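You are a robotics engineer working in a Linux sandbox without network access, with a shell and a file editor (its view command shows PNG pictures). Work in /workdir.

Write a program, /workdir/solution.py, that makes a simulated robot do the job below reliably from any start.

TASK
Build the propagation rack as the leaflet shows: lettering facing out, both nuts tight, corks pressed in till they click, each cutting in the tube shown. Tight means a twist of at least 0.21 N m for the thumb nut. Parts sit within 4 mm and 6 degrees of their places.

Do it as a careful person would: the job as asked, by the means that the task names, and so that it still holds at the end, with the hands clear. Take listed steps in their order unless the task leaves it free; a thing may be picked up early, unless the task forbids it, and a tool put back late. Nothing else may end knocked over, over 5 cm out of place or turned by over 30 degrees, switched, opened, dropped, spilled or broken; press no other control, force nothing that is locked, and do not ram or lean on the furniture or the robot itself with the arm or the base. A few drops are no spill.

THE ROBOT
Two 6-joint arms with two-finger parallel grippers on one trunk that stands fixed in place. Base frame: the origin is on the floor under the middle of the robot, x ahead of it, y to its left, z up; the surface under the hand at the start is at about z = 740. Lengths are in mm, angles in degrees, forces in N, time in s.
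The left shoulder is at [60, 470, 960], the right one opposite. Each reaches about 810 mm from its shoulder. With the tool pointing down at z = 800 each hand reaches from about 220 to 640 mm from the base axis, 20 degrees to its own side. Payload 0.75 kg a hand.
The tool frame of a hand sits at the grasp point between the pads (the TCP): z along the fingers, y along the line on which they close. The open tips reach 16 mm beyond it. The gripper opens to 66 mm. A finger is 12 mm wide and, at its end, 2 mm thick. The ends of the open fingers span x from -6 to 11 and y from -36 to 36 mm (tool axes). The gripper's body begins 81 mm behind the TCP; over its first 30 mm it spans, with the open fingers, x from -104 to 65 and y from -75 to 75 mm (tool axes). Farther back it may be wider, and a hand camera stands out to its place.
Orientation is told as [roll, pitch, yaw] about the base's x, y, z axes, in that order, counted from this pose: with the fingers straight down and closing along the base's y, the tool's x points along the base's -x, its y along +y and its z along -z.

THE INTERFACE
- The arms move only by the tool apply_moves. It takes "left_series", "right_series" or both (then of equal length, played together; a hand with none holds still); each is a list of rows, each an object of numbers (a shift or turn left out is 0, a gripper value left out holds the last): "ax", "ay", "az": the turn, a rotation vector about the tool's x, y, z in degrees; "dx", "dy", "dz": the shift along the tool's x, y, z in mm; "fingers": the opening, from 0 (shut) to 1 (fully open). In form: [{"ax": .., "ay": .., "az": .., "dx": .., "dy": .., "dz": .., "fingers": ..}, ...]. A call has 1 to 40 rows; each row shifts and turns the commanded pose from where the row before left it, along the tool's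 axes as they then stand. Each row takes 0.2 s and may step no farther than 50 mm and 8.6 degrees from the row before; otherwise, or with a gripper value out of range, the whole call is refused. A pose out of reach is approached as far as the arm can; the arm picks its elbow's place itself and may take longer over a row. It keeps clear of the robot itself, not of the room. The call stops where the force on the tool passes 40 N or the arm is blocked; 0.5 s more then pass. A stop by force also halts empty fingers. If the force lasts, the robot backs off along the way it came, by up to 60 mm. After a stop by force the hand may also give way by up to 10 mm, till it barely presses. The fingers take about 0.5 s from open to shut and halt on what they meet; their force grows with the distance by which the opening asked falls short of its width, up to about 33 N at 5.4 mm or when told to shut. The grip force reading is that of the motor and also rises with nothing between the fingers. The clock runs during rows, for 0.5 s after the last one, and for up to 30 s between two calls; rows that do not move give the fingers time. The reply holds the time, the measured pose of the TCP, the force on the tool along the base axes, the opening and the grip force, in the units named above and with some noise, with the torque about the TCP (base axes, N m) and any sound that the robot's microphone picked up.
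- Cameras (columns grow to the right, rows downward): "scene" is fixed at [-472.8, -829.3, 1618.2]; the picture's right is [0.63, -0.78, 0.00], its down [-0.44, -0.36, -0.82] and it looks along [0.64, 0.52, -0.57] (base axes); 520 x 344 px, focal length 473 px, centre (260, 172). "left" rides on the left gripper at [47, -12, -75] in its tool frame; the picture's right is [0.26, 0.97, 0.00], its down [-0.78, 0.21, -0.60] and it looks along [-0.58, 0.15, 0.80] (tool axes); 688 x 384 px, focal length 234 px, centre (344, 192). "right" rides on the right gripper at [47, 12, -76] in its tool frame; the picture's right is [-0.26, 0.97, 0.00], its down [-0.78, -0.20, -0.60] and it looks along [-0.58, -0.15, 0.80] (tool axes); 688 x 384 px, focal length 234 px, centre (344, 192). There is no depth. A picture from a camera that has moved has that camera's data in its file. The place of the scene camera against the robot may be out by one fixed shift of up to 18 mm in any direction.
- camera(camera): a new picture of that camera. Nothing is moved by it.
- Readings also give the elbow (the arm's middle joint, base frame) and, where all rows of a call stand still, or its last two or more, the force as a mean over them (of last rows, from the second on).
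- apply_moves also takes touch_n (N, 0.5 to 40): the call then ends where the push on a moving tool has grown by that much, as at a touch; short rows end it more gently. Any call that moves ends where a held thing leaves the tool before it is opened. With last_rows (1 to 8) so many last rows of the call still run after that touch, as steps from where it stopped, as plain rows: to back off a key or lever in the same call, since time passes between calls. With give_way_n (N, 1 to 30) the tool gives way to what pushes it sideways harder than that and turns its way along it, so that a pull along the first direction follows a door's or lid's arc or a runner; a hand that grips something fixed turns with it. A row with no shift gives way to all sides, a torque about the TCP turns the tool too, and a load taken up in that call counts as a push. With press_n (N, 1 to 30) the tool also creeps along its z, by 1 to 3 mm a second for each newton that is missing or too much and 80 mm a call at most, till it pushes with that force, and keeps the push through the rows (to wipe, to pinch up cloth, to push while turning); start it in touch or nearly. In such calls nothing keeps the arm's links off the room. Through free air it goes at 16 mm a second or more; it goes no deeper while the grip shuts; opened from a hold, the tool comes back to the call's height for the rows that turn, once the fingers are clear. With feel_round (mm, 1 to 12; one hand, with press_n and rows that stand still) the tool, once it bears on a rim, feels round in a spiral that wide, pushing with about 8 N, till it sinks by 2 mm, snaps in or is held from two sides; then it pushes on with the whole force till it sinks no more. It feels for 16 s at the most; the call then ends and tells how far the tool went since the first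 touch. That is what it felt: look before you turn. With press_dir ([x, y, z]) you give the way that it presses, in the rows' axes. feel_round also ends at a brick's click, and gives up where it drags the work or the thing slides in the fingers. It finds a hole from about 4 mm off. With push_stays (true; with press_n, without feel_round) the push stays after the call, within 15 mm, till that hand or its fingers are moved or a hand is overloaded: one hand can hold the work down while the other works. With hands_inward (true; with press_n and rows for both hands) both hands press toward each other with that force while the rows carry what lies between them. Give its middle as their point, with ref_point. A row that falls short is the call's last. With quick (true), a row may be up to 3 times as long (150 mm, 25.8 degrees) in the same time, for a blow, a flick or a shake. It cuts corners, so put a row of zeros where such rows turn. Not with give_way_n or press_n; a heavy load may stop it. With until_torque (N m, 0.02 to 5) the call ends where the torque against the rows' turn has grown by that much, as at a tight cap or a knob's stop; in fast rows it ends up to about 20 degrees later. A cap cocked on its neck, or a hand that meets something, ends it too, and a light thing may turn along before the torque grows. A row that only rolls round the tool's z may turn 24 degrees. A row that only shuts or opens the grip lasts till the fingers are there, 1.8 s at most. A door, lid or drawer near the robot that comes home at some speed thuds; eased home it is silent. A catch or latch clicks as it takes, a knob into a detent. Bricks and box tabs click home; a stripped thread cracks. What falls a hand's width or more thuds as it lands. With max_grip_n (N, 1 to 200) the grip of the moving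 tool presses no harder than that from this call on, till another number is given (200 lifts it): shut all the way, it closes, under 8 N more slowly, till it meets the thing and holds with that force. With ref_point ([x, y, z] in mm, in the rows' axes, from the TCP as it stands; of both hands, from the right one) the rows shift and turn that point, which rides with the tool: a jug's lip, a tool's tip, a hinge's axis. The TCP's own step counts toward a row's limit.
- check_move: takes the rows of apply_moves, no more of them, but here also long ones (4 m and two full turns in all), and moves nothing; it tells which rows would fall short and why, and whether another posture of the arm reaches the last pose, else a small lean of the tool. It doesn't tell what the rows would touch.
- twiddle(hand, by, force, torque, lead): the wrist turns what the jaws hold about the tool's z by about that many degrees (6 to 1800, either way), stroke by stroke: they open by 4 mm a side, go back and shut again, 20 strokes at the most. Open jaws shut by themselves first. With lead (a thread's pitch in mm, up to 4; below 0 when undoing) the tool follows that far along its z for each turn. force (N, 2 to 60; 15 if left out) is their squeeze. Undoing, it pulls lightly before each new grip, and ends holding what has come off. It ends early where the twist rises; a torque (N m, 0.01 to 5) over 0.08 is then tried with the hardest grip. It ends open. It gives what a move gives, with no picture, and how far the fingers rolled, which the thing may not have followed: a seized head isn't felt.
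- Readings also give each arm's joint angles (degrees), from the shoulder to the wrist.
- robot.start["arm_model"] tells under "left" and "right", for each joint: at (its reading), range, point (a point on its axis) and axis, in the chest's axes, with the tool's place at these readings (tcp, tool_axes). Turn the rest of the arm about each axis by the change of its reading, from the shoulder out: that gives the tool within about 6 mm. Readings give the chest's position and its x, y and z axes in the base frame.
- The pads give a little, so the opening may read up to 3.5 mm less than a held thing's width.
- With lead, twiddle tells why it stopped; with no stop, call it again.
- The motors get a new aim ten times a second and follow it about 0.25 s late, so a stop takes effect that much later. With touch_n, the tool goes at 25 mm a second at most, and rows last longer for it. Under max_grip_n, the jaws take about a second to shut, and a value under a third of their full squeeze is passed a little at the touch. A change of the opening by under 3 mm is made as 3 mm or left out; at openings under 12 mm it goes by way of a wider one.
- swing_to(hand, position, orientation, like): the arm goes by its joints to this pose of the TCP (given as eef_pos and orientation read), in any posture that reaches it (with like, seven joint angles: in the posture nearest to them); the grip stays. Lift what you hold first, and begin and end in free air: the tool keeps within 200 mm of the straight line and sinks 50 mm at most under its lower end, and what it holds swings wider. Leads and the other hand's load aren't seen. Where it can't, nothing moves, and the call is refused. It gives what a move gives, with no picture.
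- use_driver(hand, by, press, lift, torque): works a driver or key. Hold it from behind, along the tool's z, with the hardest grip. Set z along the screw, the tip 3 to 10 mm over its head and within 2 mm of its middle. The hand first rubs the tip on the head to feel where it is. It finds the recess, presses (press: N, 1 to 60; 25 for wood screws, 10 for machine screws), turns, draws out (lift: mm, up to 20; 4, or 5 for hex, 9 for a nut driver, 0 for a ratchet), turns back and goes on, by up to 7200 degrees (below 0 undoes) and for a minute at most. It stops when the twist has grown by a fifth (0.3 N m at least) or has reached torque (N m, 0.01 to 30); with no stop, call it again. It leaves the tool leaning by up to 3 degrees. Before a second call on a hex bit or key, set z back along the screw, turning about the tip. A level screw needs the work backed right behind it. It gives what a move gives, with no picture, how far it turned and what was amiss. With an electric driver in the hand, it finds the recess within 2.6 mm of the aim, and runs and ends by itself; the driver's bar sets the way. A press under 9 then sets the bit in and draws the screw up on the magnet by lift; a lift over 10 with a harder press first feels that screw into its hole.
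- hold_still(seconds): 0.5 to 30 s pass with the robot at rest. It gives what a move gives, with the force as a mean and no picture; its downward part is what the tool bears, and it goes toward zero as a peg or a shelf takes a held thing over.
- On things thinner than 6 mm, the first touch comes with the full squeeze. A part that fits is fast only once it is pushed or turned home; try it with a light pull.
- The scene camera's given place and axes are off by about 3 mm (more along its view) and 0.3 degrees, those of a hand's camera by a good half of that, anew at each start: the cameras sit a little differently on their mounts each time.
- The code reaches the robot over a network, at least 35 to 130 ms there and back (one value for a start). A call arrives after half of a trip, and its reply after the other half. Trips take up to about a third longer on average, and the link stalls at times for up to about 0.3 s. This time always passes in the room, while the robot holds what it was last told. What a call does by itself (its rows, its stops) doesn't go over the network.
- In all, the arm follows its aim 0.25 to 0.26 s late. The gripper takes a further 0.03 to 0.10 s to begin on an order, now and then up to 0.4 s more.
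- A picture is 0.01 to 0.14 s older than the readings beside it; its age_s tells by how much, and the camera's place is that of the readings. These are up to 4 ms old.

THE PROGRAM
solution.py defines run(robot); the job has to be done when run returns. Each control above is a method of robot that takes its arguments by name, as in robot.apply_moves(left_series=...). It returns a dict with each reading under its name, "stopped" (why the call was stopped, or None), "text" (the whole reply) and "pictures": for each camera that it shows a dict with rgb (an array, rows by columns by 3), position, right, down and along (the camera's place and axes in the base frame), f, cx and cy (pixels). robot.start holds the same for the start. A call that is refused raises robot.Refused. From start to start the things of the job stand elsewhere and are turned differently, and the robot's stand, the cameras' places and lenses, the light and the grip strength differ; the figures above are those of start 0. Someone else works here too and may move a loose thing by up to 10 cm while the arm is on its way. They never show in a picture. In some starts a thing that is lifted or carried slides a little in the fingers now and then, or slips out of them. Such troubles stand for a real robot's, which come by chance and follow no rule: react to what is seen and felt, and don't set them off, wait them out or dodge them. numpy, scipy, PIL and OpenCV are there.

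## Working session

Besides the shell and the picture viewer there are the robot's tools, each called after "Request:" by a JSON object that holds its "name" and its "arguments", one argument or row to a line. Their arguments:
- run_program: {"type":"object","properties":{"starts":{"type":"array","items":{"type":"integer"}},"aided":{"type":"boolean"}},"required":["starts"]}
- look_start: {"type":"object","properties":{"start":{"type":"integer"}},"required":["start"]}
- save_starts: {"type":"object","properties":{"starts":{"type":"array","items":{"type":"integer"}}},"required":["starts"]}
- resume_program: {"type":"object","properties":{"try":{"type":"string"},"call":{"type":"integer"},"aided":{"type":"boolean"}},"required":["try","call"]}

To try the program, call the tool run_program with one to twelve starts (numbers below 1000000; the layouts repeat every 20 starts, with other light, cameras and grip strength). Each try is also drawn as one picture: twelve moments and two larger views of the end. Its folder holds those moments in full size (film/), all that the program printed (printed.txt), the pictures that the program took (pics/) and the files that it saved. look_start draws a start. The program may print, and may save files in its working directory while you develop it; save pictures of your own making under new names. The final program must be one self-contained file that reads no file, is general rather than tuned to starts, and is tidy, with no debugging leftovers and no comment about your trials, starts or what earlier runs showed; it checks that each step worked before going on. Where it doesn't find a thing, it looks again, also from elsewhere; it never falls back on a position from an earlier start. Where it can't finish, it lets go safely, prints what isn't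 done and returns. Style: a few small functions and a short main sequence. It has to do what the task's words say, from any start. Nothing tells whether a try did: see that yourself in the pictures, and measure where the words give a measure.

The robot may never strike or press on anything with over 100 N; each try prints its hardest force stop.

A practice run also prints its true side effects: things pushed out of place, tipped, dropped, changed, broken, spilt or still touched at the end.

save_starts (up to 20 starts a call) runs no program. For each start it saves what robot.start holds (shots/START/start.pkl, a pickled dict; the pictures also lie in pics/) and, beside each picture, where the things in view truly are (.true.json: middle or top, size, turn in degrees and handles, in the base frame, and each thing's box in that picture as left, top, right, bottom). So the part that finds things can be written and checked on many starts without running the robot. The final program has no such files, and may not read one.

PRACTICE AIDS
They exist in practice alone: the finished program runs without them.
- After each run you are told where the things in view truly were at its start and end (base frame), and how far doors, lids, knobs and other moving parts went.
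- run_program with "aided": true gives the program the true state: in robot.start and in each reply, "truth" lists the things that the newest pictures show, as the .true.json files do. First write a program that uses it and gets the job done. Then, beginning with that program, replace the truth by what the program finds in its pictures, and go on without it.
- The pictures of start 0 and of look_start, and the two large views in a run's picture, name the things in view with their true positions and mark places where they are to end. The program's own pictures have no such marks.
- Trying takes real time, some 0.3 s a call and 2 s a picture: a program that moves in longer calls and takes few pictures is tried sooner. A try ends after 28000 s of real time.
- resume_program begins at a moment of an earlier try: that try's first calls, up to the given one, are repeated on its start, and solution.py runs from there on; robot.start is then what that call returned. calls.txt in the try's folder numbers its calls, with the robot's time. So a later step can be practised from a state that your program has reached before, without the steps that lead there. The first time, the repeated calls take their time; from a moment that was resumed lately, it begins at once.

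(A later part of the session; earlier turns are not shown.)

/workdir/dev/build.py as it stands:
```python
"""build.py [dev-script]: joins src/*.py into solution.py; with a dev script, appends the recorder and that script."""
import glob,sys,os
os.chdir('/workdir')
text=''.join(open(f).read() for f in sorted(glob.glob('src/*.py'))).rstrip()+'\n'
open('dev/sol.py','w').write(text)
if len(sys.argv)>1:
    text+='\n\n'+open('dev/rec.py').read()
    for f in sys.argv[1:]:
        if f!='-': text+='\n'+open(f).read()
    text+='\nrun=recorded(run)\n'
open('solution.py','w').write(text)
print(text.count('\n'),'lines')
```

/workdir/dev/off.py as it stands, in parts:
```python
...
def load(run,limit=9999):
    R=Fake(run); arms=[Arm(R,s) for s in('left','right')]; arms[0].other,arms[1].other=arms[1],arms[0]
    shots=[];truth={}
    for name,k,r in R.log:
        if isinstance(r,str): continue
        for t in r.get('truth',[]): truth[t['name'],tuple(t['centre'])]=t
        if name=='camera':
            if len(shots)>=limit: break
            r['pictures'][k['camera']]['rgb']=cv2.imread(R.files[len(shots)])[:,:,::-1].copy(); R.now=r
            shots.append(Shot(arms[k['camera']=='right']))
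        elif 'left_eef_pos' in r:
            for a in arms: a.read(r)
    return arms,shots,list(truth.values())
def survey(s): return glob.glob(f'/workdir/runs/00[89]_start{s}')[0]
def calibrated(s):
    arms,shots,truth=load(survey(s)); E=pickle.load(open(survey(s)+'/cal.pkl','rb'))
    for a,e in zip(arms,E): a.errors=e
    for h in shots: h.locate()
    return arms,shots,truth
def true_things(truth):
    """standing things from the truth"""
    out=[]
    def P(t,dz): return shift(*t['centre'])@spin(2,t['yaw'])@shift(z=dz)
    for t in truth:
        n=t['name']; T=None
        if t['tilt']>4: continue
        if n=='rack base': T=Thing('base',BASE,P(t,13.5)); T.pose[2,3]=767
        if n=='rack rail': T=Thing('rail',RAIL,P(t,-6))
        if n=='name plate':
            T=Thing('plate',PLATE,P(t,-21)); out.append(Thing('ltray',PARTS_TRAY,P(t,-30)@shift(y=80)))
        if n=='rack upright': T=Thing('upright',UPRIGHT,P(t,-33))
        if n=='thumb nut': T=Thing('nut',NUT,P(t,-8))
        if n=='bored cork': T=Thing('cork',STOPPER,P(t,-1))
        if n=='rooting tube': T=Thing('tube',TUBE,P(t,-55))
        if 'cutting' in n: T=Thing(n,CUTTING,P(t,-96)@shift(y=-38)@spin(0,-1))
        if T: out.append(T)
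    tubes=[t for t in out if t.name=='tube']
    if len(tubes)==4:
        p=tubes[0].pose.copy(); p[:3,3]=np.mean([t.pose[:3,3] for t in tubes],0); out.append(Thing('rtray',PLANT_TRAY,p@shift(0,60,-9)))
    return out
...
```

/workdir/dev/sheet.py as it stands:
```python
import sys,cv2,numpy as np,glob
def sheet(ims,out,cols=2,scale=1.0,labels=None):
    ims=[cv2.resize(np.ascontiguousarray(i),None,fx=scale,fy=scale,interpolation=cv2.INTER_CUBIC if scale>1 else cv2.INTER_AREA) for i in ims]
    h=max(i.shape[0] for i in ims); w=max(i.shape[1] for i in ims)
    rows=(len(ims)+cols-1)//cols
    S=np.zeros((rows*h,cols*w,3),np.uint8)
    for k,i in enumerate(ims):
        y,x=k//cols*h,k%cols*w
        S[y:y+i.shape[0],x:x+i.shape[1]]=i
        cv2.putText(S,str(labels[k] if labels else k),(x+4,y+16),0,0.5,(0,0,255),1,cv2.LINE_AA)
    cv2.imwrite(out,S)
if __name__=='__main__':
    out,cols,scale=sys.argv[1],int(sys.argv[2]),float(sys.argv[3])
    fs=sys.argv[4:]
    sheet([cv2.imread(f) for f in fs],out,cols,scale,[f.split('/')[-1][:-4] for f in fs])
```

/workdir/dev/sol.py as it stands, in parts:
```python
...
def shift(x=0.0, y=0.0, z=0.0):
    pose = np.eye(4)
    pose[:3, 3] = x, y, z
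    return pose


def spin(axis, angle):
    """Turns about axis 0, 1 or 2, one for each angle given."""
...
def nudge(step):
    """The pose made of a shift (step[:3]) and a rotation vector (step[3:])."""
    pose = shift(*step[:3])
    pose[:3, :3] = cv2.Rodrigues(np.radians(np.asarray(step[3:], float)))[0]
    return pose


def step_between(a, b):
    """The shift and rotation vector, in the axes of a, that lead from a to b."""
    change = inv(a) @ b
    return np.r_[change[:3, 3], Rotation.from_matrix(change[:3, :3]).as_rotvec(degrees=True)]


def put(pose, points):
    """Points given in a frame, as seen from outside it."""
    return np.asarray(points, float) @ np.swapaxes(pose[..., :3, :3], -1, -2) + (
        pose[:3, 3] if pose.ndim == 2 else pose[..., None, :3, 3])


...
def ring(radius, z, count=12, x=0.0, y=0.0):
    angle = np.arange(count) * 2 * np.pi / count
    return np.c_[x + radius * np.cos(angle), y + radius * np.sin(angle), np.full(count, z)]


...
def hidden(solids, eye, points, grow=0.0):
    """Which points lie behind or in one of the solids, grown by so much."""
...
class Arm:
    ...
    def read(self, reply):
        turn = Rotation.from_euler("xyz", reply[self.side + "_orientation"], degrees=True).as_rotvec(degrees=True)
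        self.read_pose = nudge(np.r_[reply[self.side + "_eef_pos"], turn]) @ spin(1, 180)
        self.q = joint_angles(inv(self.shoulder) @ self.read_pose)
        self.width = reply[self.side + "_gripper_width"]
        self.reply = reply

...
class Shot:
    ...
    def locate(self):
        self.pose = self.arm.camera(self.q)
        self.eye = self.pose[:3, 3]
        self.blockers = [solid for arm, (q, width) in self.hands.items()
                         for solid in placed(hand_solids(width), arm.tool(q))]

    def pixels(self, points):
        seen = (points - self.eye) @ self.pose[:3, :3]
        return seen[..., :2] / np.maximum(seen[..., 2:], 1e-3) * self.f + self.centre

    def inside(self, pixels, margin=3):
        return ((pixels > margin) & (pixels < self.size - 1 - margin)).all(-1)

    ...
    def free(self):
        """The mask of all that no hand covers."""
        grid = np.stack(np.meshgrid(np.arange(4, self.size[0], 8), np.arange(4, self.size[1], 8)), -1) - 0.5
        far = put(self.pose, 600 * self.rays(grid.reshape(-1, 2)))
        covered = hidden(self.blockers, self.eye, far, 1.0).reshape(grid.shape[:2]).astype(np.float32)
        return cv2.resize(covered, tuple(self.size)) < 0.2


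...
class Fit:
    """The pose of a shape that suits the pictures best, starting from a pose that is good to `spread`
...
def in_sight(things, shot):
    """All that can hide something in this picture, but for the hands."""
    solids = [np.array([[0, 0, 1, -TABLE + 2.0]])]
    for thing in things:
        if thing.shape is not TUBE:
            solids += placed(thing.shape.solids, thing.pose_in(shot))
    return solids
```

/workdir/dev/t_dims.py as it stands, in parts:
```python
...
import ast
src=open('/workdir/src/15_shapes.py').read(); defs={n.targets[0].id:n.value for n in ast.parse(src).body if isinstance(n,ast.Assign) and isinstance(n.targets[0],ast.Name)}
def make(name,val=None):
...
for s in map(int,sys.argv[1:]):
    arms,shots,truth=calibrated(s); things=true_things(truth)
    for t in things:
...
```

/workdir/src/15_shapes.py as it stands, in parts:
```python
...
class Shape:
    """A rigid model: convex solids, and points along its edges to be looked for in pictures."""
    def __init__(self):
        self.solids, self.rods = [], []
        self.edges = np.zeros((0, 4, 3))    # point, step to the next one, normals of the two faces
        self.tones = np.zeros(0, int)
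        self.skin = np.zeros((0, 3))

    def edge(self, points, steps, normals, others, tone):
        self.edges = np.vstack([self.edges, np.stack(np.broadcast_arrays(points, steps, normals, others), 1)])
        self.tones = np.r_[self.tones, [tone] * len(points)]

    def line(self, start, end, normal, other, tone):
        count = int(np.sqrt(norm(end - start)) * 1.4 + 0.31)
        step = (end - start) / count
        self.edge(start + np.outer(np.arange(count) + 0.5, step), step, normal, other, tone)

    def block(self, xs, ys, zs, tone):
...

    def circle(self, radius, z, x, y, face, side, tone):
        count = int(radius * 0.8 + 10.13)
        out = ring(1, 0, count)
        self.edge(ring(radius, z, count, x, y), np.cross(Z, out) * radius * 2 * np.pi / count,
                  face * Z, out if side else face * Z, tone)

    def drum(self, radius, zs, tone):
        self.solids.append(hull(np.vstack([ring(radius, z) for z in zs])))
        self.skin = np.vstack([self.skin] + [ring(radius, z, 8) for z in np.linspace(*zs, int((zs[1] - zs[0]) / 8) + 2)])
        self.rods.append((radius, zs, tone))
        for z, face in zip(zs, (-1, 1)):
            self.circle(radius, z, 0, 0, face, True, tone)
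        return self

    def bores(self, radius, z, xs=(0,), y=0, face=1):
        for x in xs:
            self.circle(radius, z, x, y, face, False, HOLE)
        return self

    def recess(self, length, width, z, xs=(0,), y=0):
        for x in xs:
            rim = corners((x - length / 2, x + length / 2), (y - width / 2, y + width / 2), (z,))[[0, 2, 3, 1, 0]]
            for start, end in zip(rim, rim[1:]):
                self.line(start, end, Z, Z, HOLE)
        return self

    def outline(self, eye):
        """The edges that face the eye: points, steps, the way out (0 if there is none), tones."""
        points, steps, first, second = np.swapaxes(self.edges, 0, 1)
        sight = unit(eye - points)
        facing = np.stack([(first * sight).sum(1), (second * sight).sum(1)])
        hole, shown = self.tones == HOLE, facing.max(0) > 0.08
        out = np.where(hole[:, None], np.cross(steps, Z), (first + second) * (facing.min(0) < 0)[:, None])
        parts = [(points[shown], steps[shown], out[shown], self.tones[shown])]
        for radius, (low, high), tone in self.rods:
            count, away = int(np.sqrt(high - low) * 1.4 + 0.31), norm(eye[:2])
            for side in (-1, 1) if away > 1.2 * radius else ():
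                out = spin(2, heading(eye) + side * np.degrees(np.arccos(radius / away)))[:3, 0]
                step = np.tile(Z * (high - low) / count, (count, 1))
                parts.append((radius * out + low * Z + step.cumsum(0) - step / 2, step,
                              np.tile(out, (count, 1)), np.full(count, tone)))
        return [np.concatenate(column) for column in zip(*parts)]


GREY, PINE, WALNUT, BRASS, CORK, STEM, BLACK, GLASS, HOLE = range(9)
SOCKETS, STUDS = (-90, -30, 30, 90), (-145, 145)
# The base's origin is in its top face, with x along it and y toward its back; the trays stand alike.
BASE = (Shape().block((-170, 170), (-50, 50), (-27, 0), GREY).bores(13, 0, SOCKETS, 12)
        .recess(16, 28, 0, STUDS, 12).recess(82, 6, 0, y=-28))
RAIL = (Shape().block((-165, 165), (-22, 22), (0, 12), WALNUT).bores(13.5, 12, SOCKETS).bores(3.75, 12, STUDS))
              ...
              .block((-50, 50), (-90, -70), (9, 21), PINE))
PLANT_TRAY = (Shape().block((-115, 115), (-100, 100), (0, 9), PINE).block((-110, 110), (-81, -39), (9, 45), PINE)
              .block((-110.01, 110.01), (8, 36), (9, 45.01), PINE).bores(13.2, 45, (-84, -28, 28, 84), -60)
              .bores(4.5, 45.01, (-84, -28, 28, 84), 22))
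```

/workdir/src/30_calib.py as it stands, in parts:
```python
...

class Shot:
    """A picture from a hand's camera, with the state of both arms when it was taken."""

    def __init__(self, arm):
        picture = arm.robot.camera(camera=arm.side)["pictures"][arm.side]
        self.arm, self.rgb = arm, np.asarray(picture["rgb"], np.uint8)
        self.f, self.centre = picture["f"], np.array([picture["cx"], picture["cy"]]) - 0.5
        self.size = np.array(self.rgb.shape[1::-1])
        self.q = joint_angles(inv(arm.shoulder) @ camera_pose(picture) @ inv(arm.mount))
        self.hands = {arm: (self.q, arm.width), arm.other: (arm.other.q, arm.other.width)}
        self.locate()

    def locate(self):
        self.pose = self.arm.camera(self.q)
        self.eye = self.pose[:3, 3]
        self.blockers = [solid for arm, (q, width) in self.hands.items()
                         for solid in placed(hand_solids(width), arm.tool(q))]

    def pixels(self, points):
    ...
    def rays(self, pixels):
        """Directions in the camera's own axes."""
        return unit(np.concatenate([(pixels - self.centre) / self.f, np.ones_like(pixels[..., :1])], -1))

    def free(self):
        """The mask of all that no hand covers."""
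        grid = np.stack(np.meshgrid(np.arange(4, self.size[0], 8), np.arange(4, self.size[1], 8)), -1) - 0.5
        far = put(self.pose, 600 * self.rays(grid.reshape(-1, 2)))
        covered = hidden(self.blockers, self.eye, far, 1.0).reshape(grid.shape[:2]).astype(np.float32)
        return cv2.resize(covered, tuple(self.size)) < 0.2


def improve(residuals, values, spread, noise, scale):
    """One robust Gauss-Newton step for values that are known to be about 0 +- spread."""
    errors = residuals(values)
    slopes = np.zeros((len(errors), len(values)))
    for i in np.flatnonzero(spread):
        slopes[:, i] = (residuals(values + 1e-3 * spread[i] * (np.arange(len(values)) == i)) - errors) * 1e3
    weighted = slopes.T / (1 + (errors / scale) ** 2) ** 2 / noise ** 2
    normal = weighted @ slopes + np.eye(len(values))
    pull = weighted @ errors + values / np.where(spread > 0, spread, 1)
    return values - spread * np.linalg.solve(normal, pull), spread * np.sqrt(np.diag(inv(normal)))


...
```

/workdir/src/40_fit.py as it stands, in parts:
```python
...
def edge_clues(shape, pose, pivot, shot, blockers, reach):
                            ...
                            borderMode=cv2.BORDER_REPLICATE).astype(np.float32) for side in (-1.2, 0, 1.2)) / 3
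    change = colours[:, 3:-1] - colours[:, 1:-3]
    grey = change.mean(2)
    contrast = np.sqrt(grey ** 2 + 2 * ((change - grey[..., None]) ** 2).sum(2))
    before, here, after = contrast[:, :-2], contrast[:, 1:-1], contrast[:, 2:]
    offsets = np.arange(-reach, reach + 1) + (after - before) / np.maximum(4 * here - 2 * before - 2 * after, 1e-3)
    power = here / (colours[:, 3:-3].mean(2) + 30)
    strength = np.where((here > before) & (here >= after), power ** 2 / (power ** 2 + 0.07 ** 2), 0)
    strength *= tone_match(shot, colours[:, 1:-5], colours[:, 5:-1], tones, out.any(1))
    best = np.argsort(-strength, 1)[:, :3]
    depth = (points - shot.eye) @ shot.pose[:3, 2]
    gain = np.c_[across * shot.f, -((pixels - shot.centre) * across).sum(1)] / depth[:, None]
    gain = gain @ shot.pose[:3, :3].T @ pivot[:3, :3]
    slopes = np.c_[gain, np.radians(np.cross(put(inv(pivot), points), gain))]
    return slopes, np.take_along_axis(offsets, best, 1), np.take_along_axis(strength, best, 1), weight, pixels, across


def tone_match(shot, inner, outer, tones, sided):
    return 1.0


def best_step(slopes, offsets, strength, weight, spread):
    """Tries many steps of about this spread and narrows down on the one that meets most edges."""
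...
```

View /workdir/v/a.png

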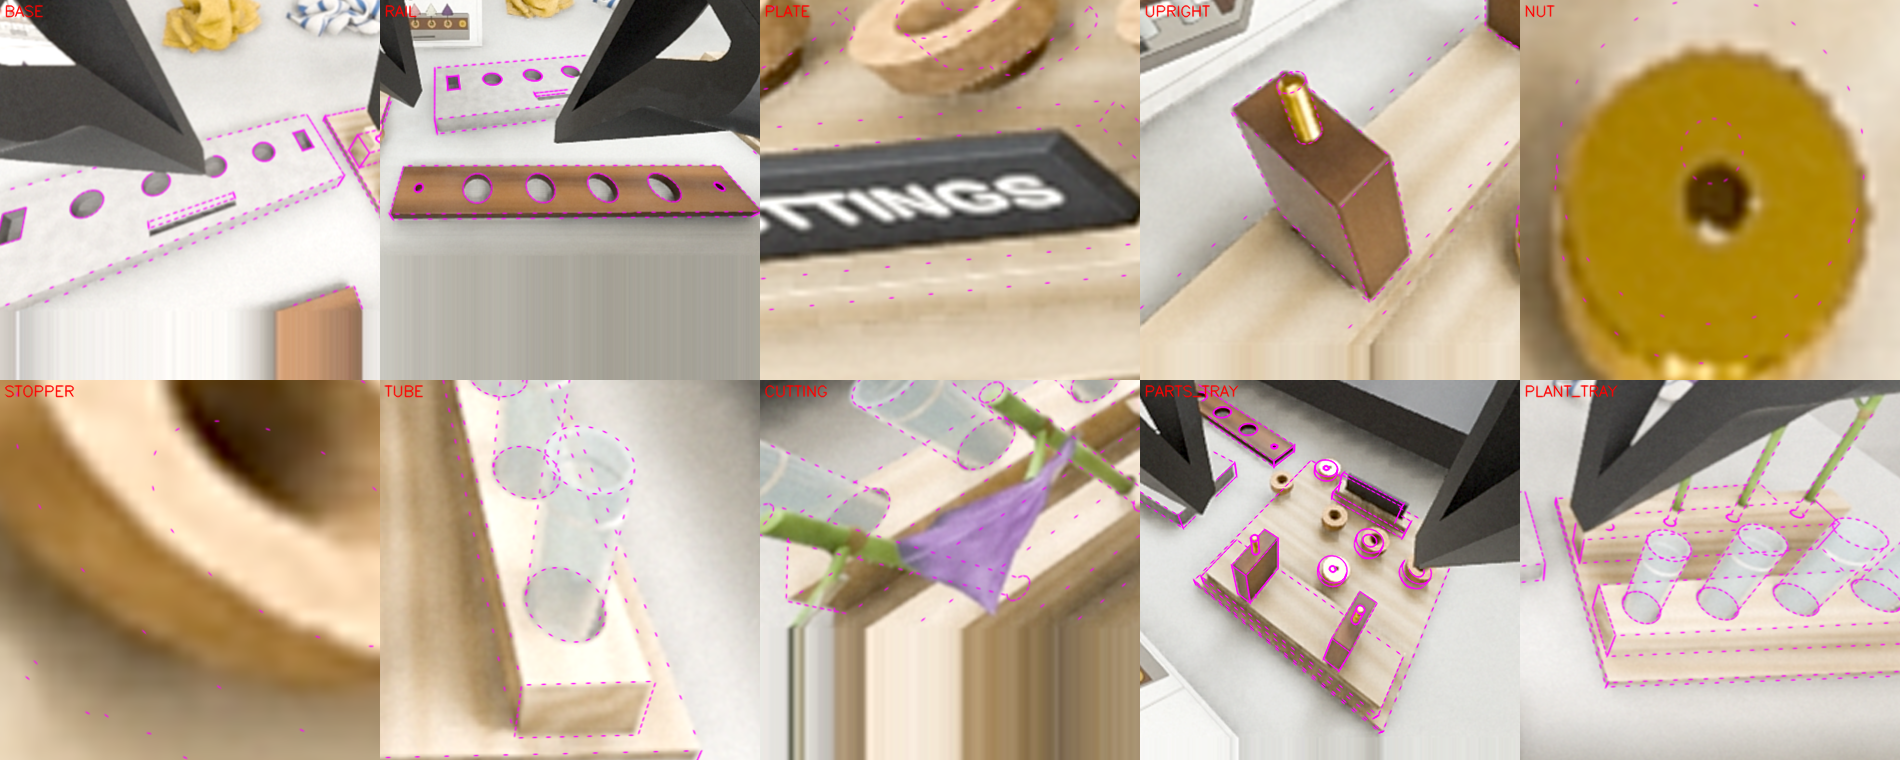

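```bash
cd /workdir; cat >> dev/off.py <<'E'
def gauged(s):
    arms,shots,truth=calibrated(s); f=survey(s)+'/gauge.pkl'
    if not os.path.exists(f):
        things=true_things(truth); A=[];B=[]
        for t in things:
            if t.name in('base','rail','ltray','rtray'):
                r=Fit(t.shape,t.pose,shots[::2],[4,4,3,.3,.3,.7],[o for o in things if o is not t])
                P=ring(30,0,4); A.append(put(r.pose,P)); B.append(put(t.pose,P))
        A,B=np.vstack(A),np.vstack(B); R=Rotation.align_vectors(B-B.mean(0),A-A.mean(0))[0].as_matrix(); G=np.eye(4); G[:3,:3]=R; G[:3,3]=B.mean(0)-R@A.mean(0)
        pickle.dump(G,open(f,'wb')); c=shift(400,0,750); print(s,'gauge',step_between(c,G@c),'res',norm(put(G,A)-B,axis=1).max().round(1))
    G=pickle.load(open(f,'rb'))
    for a in arms: a.errors[0]=step_between(a.shoulder,G@a.shoulder@nudge(a.errors[0]))
    for h in shots: h.locate()
    return arms,shots,truth
E
sed -i 's/calibrated(s); things/gauged(s); things/' dev/t_dims.py
python3 - <<'E'
import re
p='/workdir/src/15_shapes.py'; s=open(p).read()
s=s.replace(".recess(16, 28, 0, STUDS, 12).recess(82, 6, 0, y=-28)",".recess(16.7, 28.7, 0, STUDS, 12).recess(82, 6.5, 0, y=-33)").replace("(-27, 0), GREY).bores(13,","(-26, 0), GREY).bores(13.2,")
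s=s.replace("(9, 45), PINE","(9, 44), PINE").replace("45.01","44.01").replace("13.2, 45,","13.4, 44,")
open(p,'w').write(s)
E
export OMP_NUM_THREADS=1 OPENBLAS_NUM_THREADS=1; python3 dev/build.py; time python3 dev/t_dims.py 0 3 5 7 10 12 16 1 2 6 11 15 18 19
```

```text
574 lines
0 gauge [ 3.47 -4.34 -0.4   0.01  0.13 -0.48] res 0.9
3 gauge [ 3.64 -2.34  1.65  0.07 -0.18 -0.35] res 0.8
5 gauge [ 4.3  -0.51  1.69  0.03 -0.19 -0.17] res 0.7
7 gauge [ 1.58 -2.96  2.41 -0.09 -0.29 -0.44] res 0.5
10 gauge [ 1.37 -1.72 -3.43 -0.01  0.46 -0.09] res 0.5
12 gauge [-4.43 -4.73 -2.62  0.1   0.56 -0.5 ] res 0.8
16 gauge [ 2.46 -6.88  0.86  0.26 -0.13 -0.45] res 1.9
1 gauge [-0.24  6.48  0.49 -0.24  0.03  0.9 ] res 0.5
2 gauge [ 1.66 -2.87  2.27  0.14 -0.27 -0.02] res 0.8
6 gauge [-5.84 -1.15 -0.56 -0.03  0.12  0.04] res 0.7
11 gauge [-5.41 -1.73  1.59  0.13 -0.03 -0.04] res 0.5
15 gauge [-1.67 -5.05 -1.23 -0.15  0.36 -0.26] res 0.6
18 gauge [-2.84 -1.04  0.14 -0.06  0.24 -0.35] res 0.6
19 gauge [ 2.06 -3.01 -0.53  0.1   0.06 -0.21] res 0.7
BASE 6.5:-1.31 12:+0.11 13.2:+0.01 16.7:-0.01 26:-0.81 28.7:-0.10 33:+1.45 50:-0.06 82:-0.62 170:-0.10 S:+0.00 T:+0.01 
    mean [-0.11 -0.07 -0.06 -0.01  0.02  0.01  0.67] sd [0.22 0.51 0.16 0.1  0.08 0.35 0.03]
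RAIL 3.75:+0.12 12:-1.03 13.5:+0.11 22:-0.10 165:-0.22 S:-0.06 T:+0.05 
    mean [ 0.16 -0.1  -0.14  0.07 -0.03  0.14  0.93] sd [0.21 0.29 0.18 0.08 0.11 0.35 0.03]
PLATE 2.5:-0.09 40:-0.35 42:+0.05 
    mean [ 0.03 -0.38 -0.41  0.02 -0.07 -0.02  0.81] sd [0.44 0.49 0.52 0.03 0.03 0.13 0.08]
UPRIGHT 3:-0.18 7.5:+0.40 8:-0.13 13.5:-0.00 15:+0.00 22:-0.31 60:-0.06 82:-0.20 
    mean [-0.3  -0.33 -0.77  0.06 -0.    0.36  0.85] sd [0.41 1.04 0.31 0.09 0.09 0.48 0.04]
NUT 3:-0.09 7:+0.13 7.5:+0.00 15:-0.21 16:-0.02 
    mean [-0.2  -0.52 -0.91 -0.01 -0.01 -0.    0.88] sd [0.35 1.06 0.36 0.02 0.02 0.   0.03]
STOPPER 7.5:-0.02 10:-1.62 10.01:+0.52 12:-0.07 15:-0.01 
    mean [-0.01 -0.68  0.34  0.02  0.01 -0.    0.85] sd [0.29 0.83 0.34 0.02 0.02 0.   0.03]
TUBE 12.3:+0.10 110:+0.01 
    mean [-0.11  0.1   0.28 -0.19  0.18  0.    0.55] sd [0.4  0.56 0.35 0.28 0.29 0.   0.09]
CUTTING 3.3:-0.09 170:-0.19 
    mean [ 0.37 -2.76 -0.21 -2.05 -0.08 -0.    0.79] sd [0.52 0.51 0.34 0.16 0.11 0.   0.03]
PARTS_TRAY 9:-0.21 21:+0.64 25:-0.36 50:-0.15 54:+0.31 70:+0.42 90:+0.07 100:-0.05 106:-0.84 110:-0.16 110.01:-0.30 
    mean [-0.09 -0.26  0.19 -0.38 -0.05  0.11  0.61] sd [0.24 0.81 0.25 0.16 0.08 0.12 0.04]
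PLANT_TRAY 4.5:+0.00 8:+0.14 9:-0.98 13.4:+0.15 22:+0.05 28:+0.00 36:+0.05 39:+0.64 44:-0.65 44.01:-0.94 60:-0.14 81:-0.67 84:+0.03 100:-0.11 110:-0.14 110.01:-0.16 115:-0.06 
    mean [ 0.03  0.11 -0.   -0.03 -0.06  0.18  0.57] sd [0.22 0.33 0.26 0.11 0.09 0.3  0.04]
real	0m33.736s
user	0m33.327s
sys	0m0.360s
```

View /workdir/v/a.png

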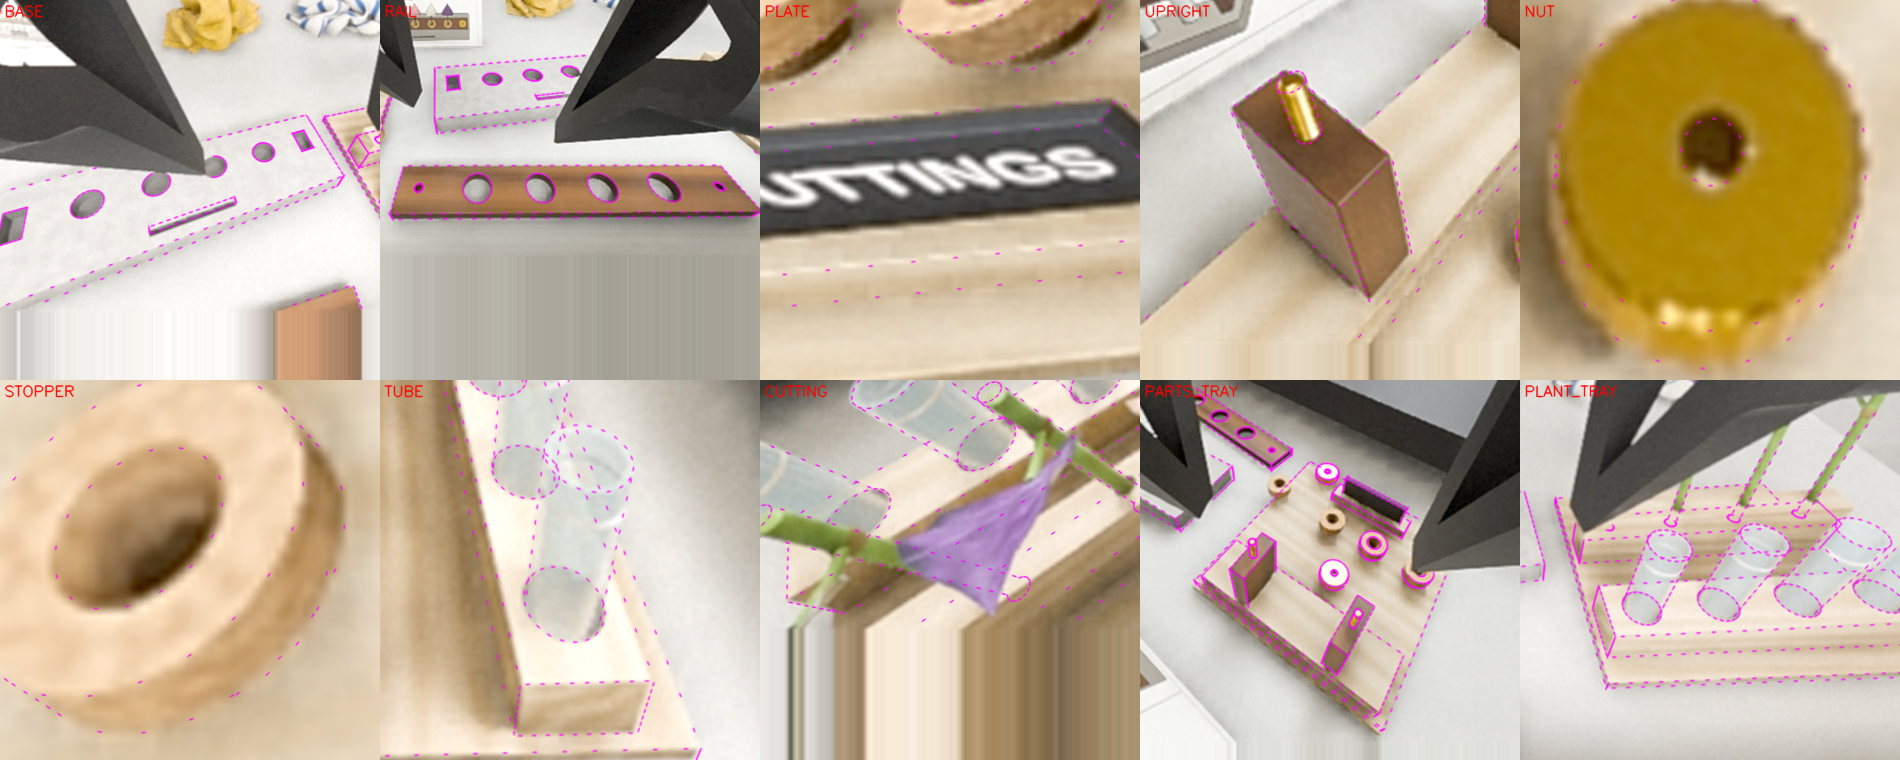

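```bash
cd /workdir; python3 - <<'E'
p='/workdir/src/15_shapes.py'; s=open(p).read()
i=s.index("BASE = (Shape()")
s=s[:i]+'''BASE = (Shape().block((-170, 170), (-50, 50), (-25.5, 0), GREY).bores(13.2, 0, SOCKETS, 12)
        .recess(16.7, 28.6, 0, STUDS, 12).recess(81.4, 6, 0, y=-35))
RAIL = Shape().block((-164.8, 164.8), (-21.9, 21.9), (0.9, 11.9), WALNUT).bores(13.6, 12, SOCKETS).bores(3.85, 12, STUDS)
PLATE = Shape().block((-39.7, 39.7), (-2.4, 2.4), (0, 42), BLACK)
UPRIGHT = (Shape().block((-7.9, 7.9), (-21.7, 21.7), (0, 60), WALNUT).block((-7.8, 7.8), (-13.7, 13.7), (-15, 0), WALNUT)
           .drum(2.85, (60, 81.8), BRASS))
NUT = Shape().drum(14.8, (7, 16), BRASS).drum(7.5, (0, 7), BRASS).bores(2.9, 16)
STOPPER = Shape().drum(15, (0, 12), CORK).drum(10.5, (-9, 0), CORK).bores(7.5, 12)
TUBE = Shape().drum(12.4, (0, 110), GLASS)
CUTTING = Shape().drum(3.2, (0, 170), STEM)
PARTS_TRAY = (Shape().block((-110, 110), (-110, 110), (0, 8.7), PINE).block((-100, 100), (55, 105), (8.7, 24.7), PINE)
              .block((-50, 50), (-90, -70), (8.7, 21.7), PINE))
PLANT_TRAY = (Shape().block((-115, 115), (-100, 100), (0, 8.3), PINE).block((-110, 110), (-80, -40), (8.3, 43.3), PINE)
              .block((-110, 110), (8, 36), (8.3, 43.3), PINE).bores(13.5, 43.3, (-84, -28, 28, 84), -60)
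              .bores(4.5, 43.3, (-84, -28, 28, 84), 22))


'''
open(p,'w').write(s)
p='/workdir/dev/off.py'; s=open(p).read()
s=s.replace("shift(y=-38)@spin(0,-1)","shift(y=-40.7)@spin(0,-3)"); open(p,'w').write(s)
E
export OMP_NUM_THREADS=1 OPENBLAS_NUM_THREADS=1; python3 dev/build.py; python3 dev/t_dims.py 0 3 5 7 10 12 16 1 2 6 | grep -v mean | head -6 &
cat > dev/t_col.py <<'E'
from off import *
out=[]
for s in range(20):
    arms,shots,truth=gauged(s); things=true_things(truth); cast={}
    for a in arms:
        px=np.vstack([h.rgb[h.free()][::23] for h in shots[:24] if h.arm is a]).astype(float)+1
        px=px[px.mean(1)>np.percentile(px.mean(1),35)]; c=np.median(px/px.mean(1)[:,None],0); cast[a]=c
    for t in things:
        if t.name in('nut','cork','plate') or t.shape is CUTTING: t.pose=Fit(t.shape,t.pose,[h for h in shots[::2]],[1,1,1,.5,.5,0],[o for o in things if o is not t]).pose
    for h in shots:
        fr=h.free(); img=h.rgb/cast[h.arm]; white=np.percentile(img[fr][::11].mean(1),85)
        for t in things:
            P=np.random.uniform(-1,1,(60,3)); tone=t.shape.tones[0]
            if t.name=='base': P=P*[160,8,0]+[0,38,0]
            elif t.name=='rail': P=P*[160,2,0]+[0,18,12]
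            elif t.name=='plate': P=P*[35,0,2]+[0,0,38]
            elif t.name=='upright': P=P*[4,17,24]+[0,0,30]
            elif t.name=='nut': P=ring(9,13,30)
            elif t.name=='cork': P=ring(11,10,30)
            elif t.name=='tube': P=P*[5,5,20]+[0,0,65]
            elif t.shape is CUTTING: P=P*[0,0,40]+[0,0,85]
            elif t.name=='ltray': P=np.vstack([P[:30]*[100,5,0]+[0,-100,9],P[30:]*[20,20,0]+[0,80,25]])
            elif t.name=='rtray': P=np.vstack([P[:30]*[100,20,0]+[0,70,9],P[30:]*[100,0,12]+[0,-80,26]])
            W=put(t.pose,P); u=h.pixels(W); ok=h.inside(u)&~hidden(h.blockers+in_sight([o for o in things if o is not t],h),h.eye,W,2)
            if norm(W[0]-h.eye)>450: continue
            u=u[ok].round().astype(int); out.append(np.c_[img[u[:,1],u[:,0]],np.tile([white,tone,s],(len(u),1))])
    print(s,[(c[[0,2]]/c[1]).round(2) for c in cast.values()],end=' ')
out=np.vstack(out); np.save('/workdir/v/col.npy',out)
E
python3 dev/t_col.py; wait; cat > dev/t_col2.py <<'E'
from off import *
D=np.load('/workdir/v/col.npy'); l=np.log(D[:,:3]+8); F=np.c_[l[:,0]-l[:,1],l[:,1]-l[:,2],l.mean(1)-np.log(D[:,3]+8)]
cols=[(128,128,128),(0,200,200),(0,0,160),(0,140,255),(255,0,255),(0,160,0),(0,0,0),(255,128,0)]
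ims=[np.full((600,600,3),255,'u1') for _ in range(3)]; R=[(-.4,.8),(-.4,2.0),(-2.2,.5)]
for i in np.random.permutation(len(D))[:60000]:
    for im,(a,b) in zip(ims,[(0,1),(0,2),(1,2)]):
        u=int((F[i,a]-R[a][0])/(R[a][1]-R[a][0])*600);v=600-int((F[i,b]-R[b][0])/(R[b][1]-R[b][0])*600)
        if 0<=u<600 and 0<=v<600: im[v,u]=cols[int(D[i,4])]
sheet(ims,'/workdir/v/a.png',3,1,['rg-gb','rg-L','gb-L'])
print()
for k,n in enumerate('GREY PINE WALNUT BRASS CORK STEM BLACK GLASS'.split()): print(n,np.percentile(F[D[:,4]==k],[3,20,50,80,97],axis=0).T.round(2).tolist())
E
python3 dev/t_col2.py
```

```text
574 lines
BASE 6:-0.27 12:+0.12 13.2:+0.03 16.7:+0.03 25.5:-0.42 28.6:+0.01 35:+0.77 50:-0.08 81.4:-0.12 170:-0.11 S:-0.01 T:+0.00 
RAIL 0.9:+0.42 3.85:+0.08 11.9:-0.01 12:+0.01 13.6:+0.04 21.9:-0.00 164.8:-0.03 S:-0.06 T:+0.00 
PLATE 2.4:-0.02 39.7:-0.18 42:+0.02 
UPRIGHT 2.85:-0.11 7.8:+0.06 7.9:-0.06 13.7:+0.00 15:+0.00 21.7:-0.10 60:-0.14 81.8:-0.18 
NUT 2.9:-0.03 7:+0.05 7.5:+0.00 14.8:-0.08 16:+0.02 
STOPPER 7.5:-0.01 9:-1.69 10.5:+0.64 12:-0.07 15:-0.01 
0 [array([1.  , 0.98]), array([1.02, 0.98])] 1 [array([1.03, 0.96]), array([1.02, 0.97])] 2 [array([1.05, 0.93]), array([1.02, 0.94])] 3 [array([1.04, 0.94]), array([1.04, 0.96])] 4 gauge [ 4.21 -1.59  0.74 -0.27  0.2  -0.42] res 0.8
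4 [array([1.06, 0.94]), array([1.02, 0.96])] 5 [array([1.05, 0.94]), array([1.01, 0.95])] 6 [array([1.02, 0.96]), array([1.01, 0.96])] 7 [array([0.98, 0.98]), array([0.98, 0.97])] 8 gauge [-0.46  2.31 -1.4   0.03  0.17  0.31] res 1.3
8 [array([1.04, 0.93]), array([1.04, 0.92])] 9 gauge [-2.32  0.99  1.95  0.17 -0.09  0.42] res 0.6
9 [array([1.08, 0.91]), array([1.05, 0.93])] 10 [array([0.97, 0.99]), array([1.07, 0.92])] 11 [array([1.09, 0.92]), array([1.05, 0.94])] 12 [array([0.99, 1.  ]), array([0.96, 1.03])] 13 gauge [0.58 4.92 0.36 0.01 0.04 0.87] res 0.7
13 [array([1.06, 0.95]), array([1.01, 0.97])] 14 gauge [ 0.49  0.65 -0.2  -0.05  0.34  0.03] res 0.7
14 [array([1.03, 0.96]), array([1.  , 0.98])] 15 [array([1.01, 0.97]), array([1.04, 0.96])] 16 [array([1.07, 0.93]), array([1.07, 0.91])] 17 gauge [-6.69  3.55 -0.03 -0.02  0.16  0.25] res 0.7
17 [array([1.  , 0.96]), array([1.03, 0.94])] 18 [array([1.01, 0.95]), array([1.01, 0.96])] 19 [array([1.04, 0.92]), array([1.04, 0.92])] 
GREY [[-0.01, 0.0, 0.01, 0.01, 0.02], [-0.01, -0.01, 0.0, 0.01, 0.02], [-0.2, -0.11, -0.07, -0.04, -0.01]]
PINE [[-0.02, 0.06, 0.09, 0.12, 0.17], [0.02, 0.08, 0.13, 0.18, 0.31], [-0.5, -0.24, -0.15, -0.07, 0.02]]
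WALNUT [[0.22, 0.34, 0.4, 0.45, 0.5], [0.17, 0.35, 0.5, 0.66, 0.84], [-1.65, -1.4, -1.08, -0.71, -0.43]]
BRASS [[0.1, 0.3, 0.34, 0.4, 0.46], [0.17, 1.58, 2.08, 2.35, 2.62], [-1.76, -1.61, -1.47, -1.21, 0.03]]
CORK [[0.13, 0.16, 0.18, 0.2, 0.23], [0.15, 0.19, 0.22, 0.27, 0.34], [-0.34, -0.23, -0.17, -0.13, -0.07]]
STEM [[-0.2, -0.17, -0.14, -0.08, 0.11], [0.11, 0.66, 0.87, 1.09, 1.47], [-1.49, -1.02, -0.75, -0.56, -0.11]]
BLACK [[-0.04, -0.01, 0.02, 0.07, 0.19], [-0.06, -0.02, 0.0, 0.06, 0.35], [-2.05, -1.31, -1.11, -0.98, -0.78]]
GLASS [[-0.07, -0.05, -0.04, -0.01, 0.05], [-0.03, -0.02, 0.0, 0.05, 0.13], [-0.45, -0.24, -0.13, -0.07, -0.0]]
```

View /workdir/v/a.png

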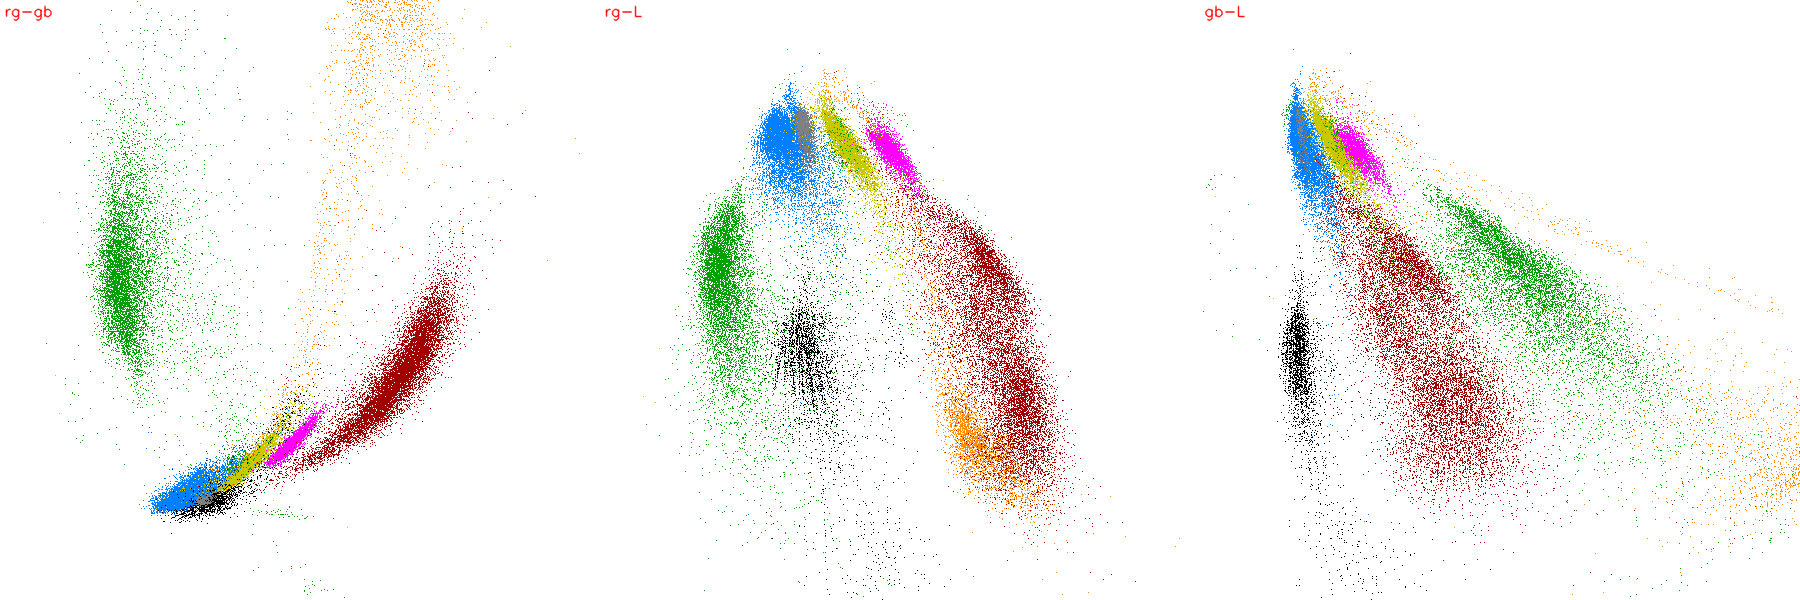

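```bash
cd /workdir; python3 - <<'E'
p='/workdir/src/15_shapes.py'; s=open(p).read()
s=s.replace("y=-35))","y=-36))").replace("drum(10.5, (-9, 0), CORK)","drum(11, (-7.5, 0), CORK)")
s=s.replace('''    def circle(self, radius, z, x, y, face, side, tone):
        count = int(radius * 0.8 + 10.13)
        out = ring(1, 0, count)
        self.edge(ring(radius, z, count, x, y), np.cross(Z, out) * radius * 2 * np.pi / count,
                  face * Z, out if side else face * Z, tone)
''','''    def circle(self, radius, z, x, y, face, side, tone):
        count = int(radius * 0.8 + 10.13)
        out = ring(1, 0, count)
        self.edge(ring(radius, z, count, x, y), np.cross(Z, out) * radius * 2 * np.pi / count,
                  face * Z, out * side, tone)
''').replace("self.circle(radius, z, 0, 0, face, True, tone)","self.circle(radius, z, 0, 0, face, 1, tone)")
s=s.replace("self.circle(radius, z, x, y, face, False, HOLE)","self.circle(radius, z, x, y, face, 0, self.tones[0])").replace("self.line(start, end, Z, Z, HOLE)","self.line(start, end, Z, 0 * Z, self.tones[0])")
s=s.replace('''        hole, shown = self.tones == HOLE, facing.max(0) > 0.08
        out = np.where(hole[:, None], np.cross(steps, Z), (first + second) * (facing.min(0) < 0)[:, None])
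''','''        shown = facing.max(0) > 0.08
        out = np.where(second.any(1)[:, None], (first + second) * (facing.min(0) < 0)[:, None], np.cross(Z, steps))
''').replace("normals of the two faces","normals of its faces (one at a hole)")
s=s.replace("GREY, PINE, WALNUT, BRASS, CORK, STEM, BLACK, GLASS, HOLE = range(9)","GREY, PINE, WALNUT, BRASS, CORK, STEM, BLACK, GLASS, SHADE, GREEN, PINK, WHITE, PURPLE = range(13)")
s=s.replace(".bores(2.9, 16)",".bores(2.9, 16).bores(2.9, 0, face=-1)").replace(".bores(7.5, 12)",".bores(7.5, 12).bores(4.5, -10, face=-1)")
open(p,'w').write(s)

p='/workdir/src/40_fit.py'; s=open(p).read()
s=s.replace('''    strength *= tone_match(shot, colours[:, 1:-5], colours[:, 5:-1], tones, out.any(1))
''','''    for tone in set(tones):
        level = shot.level(tone, colours[tones == tone])
        inner, outer = level[:, 1:-5], level[:, 5:-1] * ~out[tones == tone].any(1)[:, None]
        strength[tones == tone] *= 0.2 + 0.8 * np.maximum(inner, outer)
''').replace('''def tone_match(shot, inner, outer, tones, sided):
    return 1.0


''','')
open(p,'w').write(s)

p='/workdir/src/30_calib.py'; s=open(p).read()
s=s.replace('''class Shot:
''','''def ramp(value, none, full):
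    return np.clip((value - none) / (full - none), 0, 1)


# How well a colour suits each material, from its redness, yellowness and lightness (all logarithms).
TONES = {
    GREY: lambda r, y, l: ramp(abs(r) + abs(y), .2, .1) * ramp(l, -.9, -.5),
    PINE: lambda r, y, l: ramp(r + y, .06, .14) * ramp(r - .45 * y, .1, .06) * ramp(r, 0, .03) * ramp(y, 1.1, .8),
    WALNUT: lambda r, y, l: ramp(r - .3 * y, .1, .16) * ramp(l, -.25, -.45) * ramp(y, .03, .12) * ramp(y, 1.3, 1),
    BRASS: lambda r, y, l: ramp(y - 2 * r, .1, .45) * ramp(r, .05, .13),
    CORK: lambda r, y, l: ramp(r - .36 * y, .055, .08) * ramp(y - .6 * r, -.02, .03) * ramp(l - r, -1.3, -1),
    STEM: lambda r, y, l: ramp(r - .07 * y, 0, -.07) * ramp(y, .15, .35),
    BLACK: lambda r, y, l: ramp(l, -.55, -.85) * ramp(abs(r) + abs(y), .35, .2),
    GLASS: lambda r, y, l: ramp(r, .15, .05) * ramp(l, -1.4, -.9),
    SHADE: lambda r, y, l: ramp(l, -.25, -.5) * ramp(abs(r) + abs(y), .3, .15),
    GREEN: lambda r, y, l: ramp(r, -.05, -.12) * ramp(y, .6, .4) * ramp(y, 0, .06) * ramp(l, -.3, -.6),
    PINK: lambda r, y, l: ramp(r, .08, .16) * ramp(y - .3 * r, .04, -.02) * ramp(y, -.2, -.1),
    WHITE: lambda r, y, l: ramp(abs(r) + abs(y), .25, .12) * ramp(l, -.7, -.4),
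    PURPLE: lambda r, y, l: ramp(y, -.1, -.22) * ramp(r, 0, .06)}


class Shot:
''')
s=s.replace('''        self.locate()

    def locate''','''        self.locate()
        self.white = np.percentile(self.rgb[::4, ::4][self.free()[::4, ::4]].mean(1), 85)

    def level(self, tone, colours):
        red, green, blue = np.moveaxis(np.log(colours / self.arm.cast + np.float32(8)), -1, 0)
        return TONES[tone](red - green, green - blue, (red + green + blue) / 3 - float(np.log(self.white + 8)))

    def locate''')
s=s.replace('''        grid = np.stack(np.meshgrid(np.arange(4, self.size[0], 8), np.arange(4, self.size[1], 8)), -1) - 0.5
        far = put(self.pose, 600 * self.rays(grid.reshape(-1, 2)))
        covered = hidden(self.blockers, self.eye, far, 1.0).reshape(grid.shape[:2]).astype(np.float32)
        return cv2.resize(covered, tuple(self.size)) < 0.2
''','''        return cv2.resize(self.covered, tuple(self.size)) < 0.2
''')
s=s.replace('''        self.locate()
        self.white''','''        self.locate()
        grid = np.stack(np.meshgrid(np.arange(4, self.size[0], 8), np.arange(4, self.size[1], 8)), -1) - 0.5
        far = put(self.pose, 600 * self.rays(grid.reshape(-1, 2)))
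        self.covered = hidden(self.blockers, self.eye, far, 1.0).reshape(grid.shape[:2]).astype(np.float32)
        self.white''')
s=s.replace('''def improve(''','''def balance_white(arm, shots):
    """Most bright things in the room are grey; their colour is this camera's cast."""
    colours = np.vstack([shot.rgb[shot.free()][::23] for shot in shots if shot.arm is arm]) + 1.0
    colours = colours[colours.mean(1) > np.percentile(colours.mean(1), 35)]
    arm.cast = np.median(colours / colours.mean(1)[:, None], 0).astype(np.float32)


def improve(''')
open(p,'w').write(s)
p='/workdir/dev/off.py'; s=open(p).read()
s=s.replace("    return arms,shots,list(truth.values())","    for a in arms: balance_white(a,shots[:24])\n    return arms,shots,list(truth.values())")
open(p,'w').write(s)
E
cat > dev/t_tone.py <<'E'
from off import *
ims=[]
for s,ks in((2,(25,29,12)),(4,(25,14,32)),(11,(24,29,31))):
    arms,shots,truth=calibrated(s)
    for k in ks:
        h=shots[k]; im=np.zeros((384,688,3)); 
        for t,c in((PINE,(0,70,70)),(WALNUT,(0,0,200)),(BRASS,(0,255,255)),(CORK,(255,0,255)),(STEM,(0,255,0)),(SHADE,(120,60,0)),(GREEN,(0,110,0)),(PINK,(200,200,255)),(PURPLE,(255,0,90))):
            l=h.level(t,cv2.GaussianBlur(h.rgb,(3,3),.7))[...,None]*h.free()[...,None]; im=im*(1-l)+l*c
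        ims.append(np.vstack([h.rgb[:230,:,::-1],im[:230].astype('u1')]))
sheet(ims,'/workdir/v/a.png',3,.8)
E
python3 dev/build.py; python3 dev/t_tone.py
```

```text
606 lines
```

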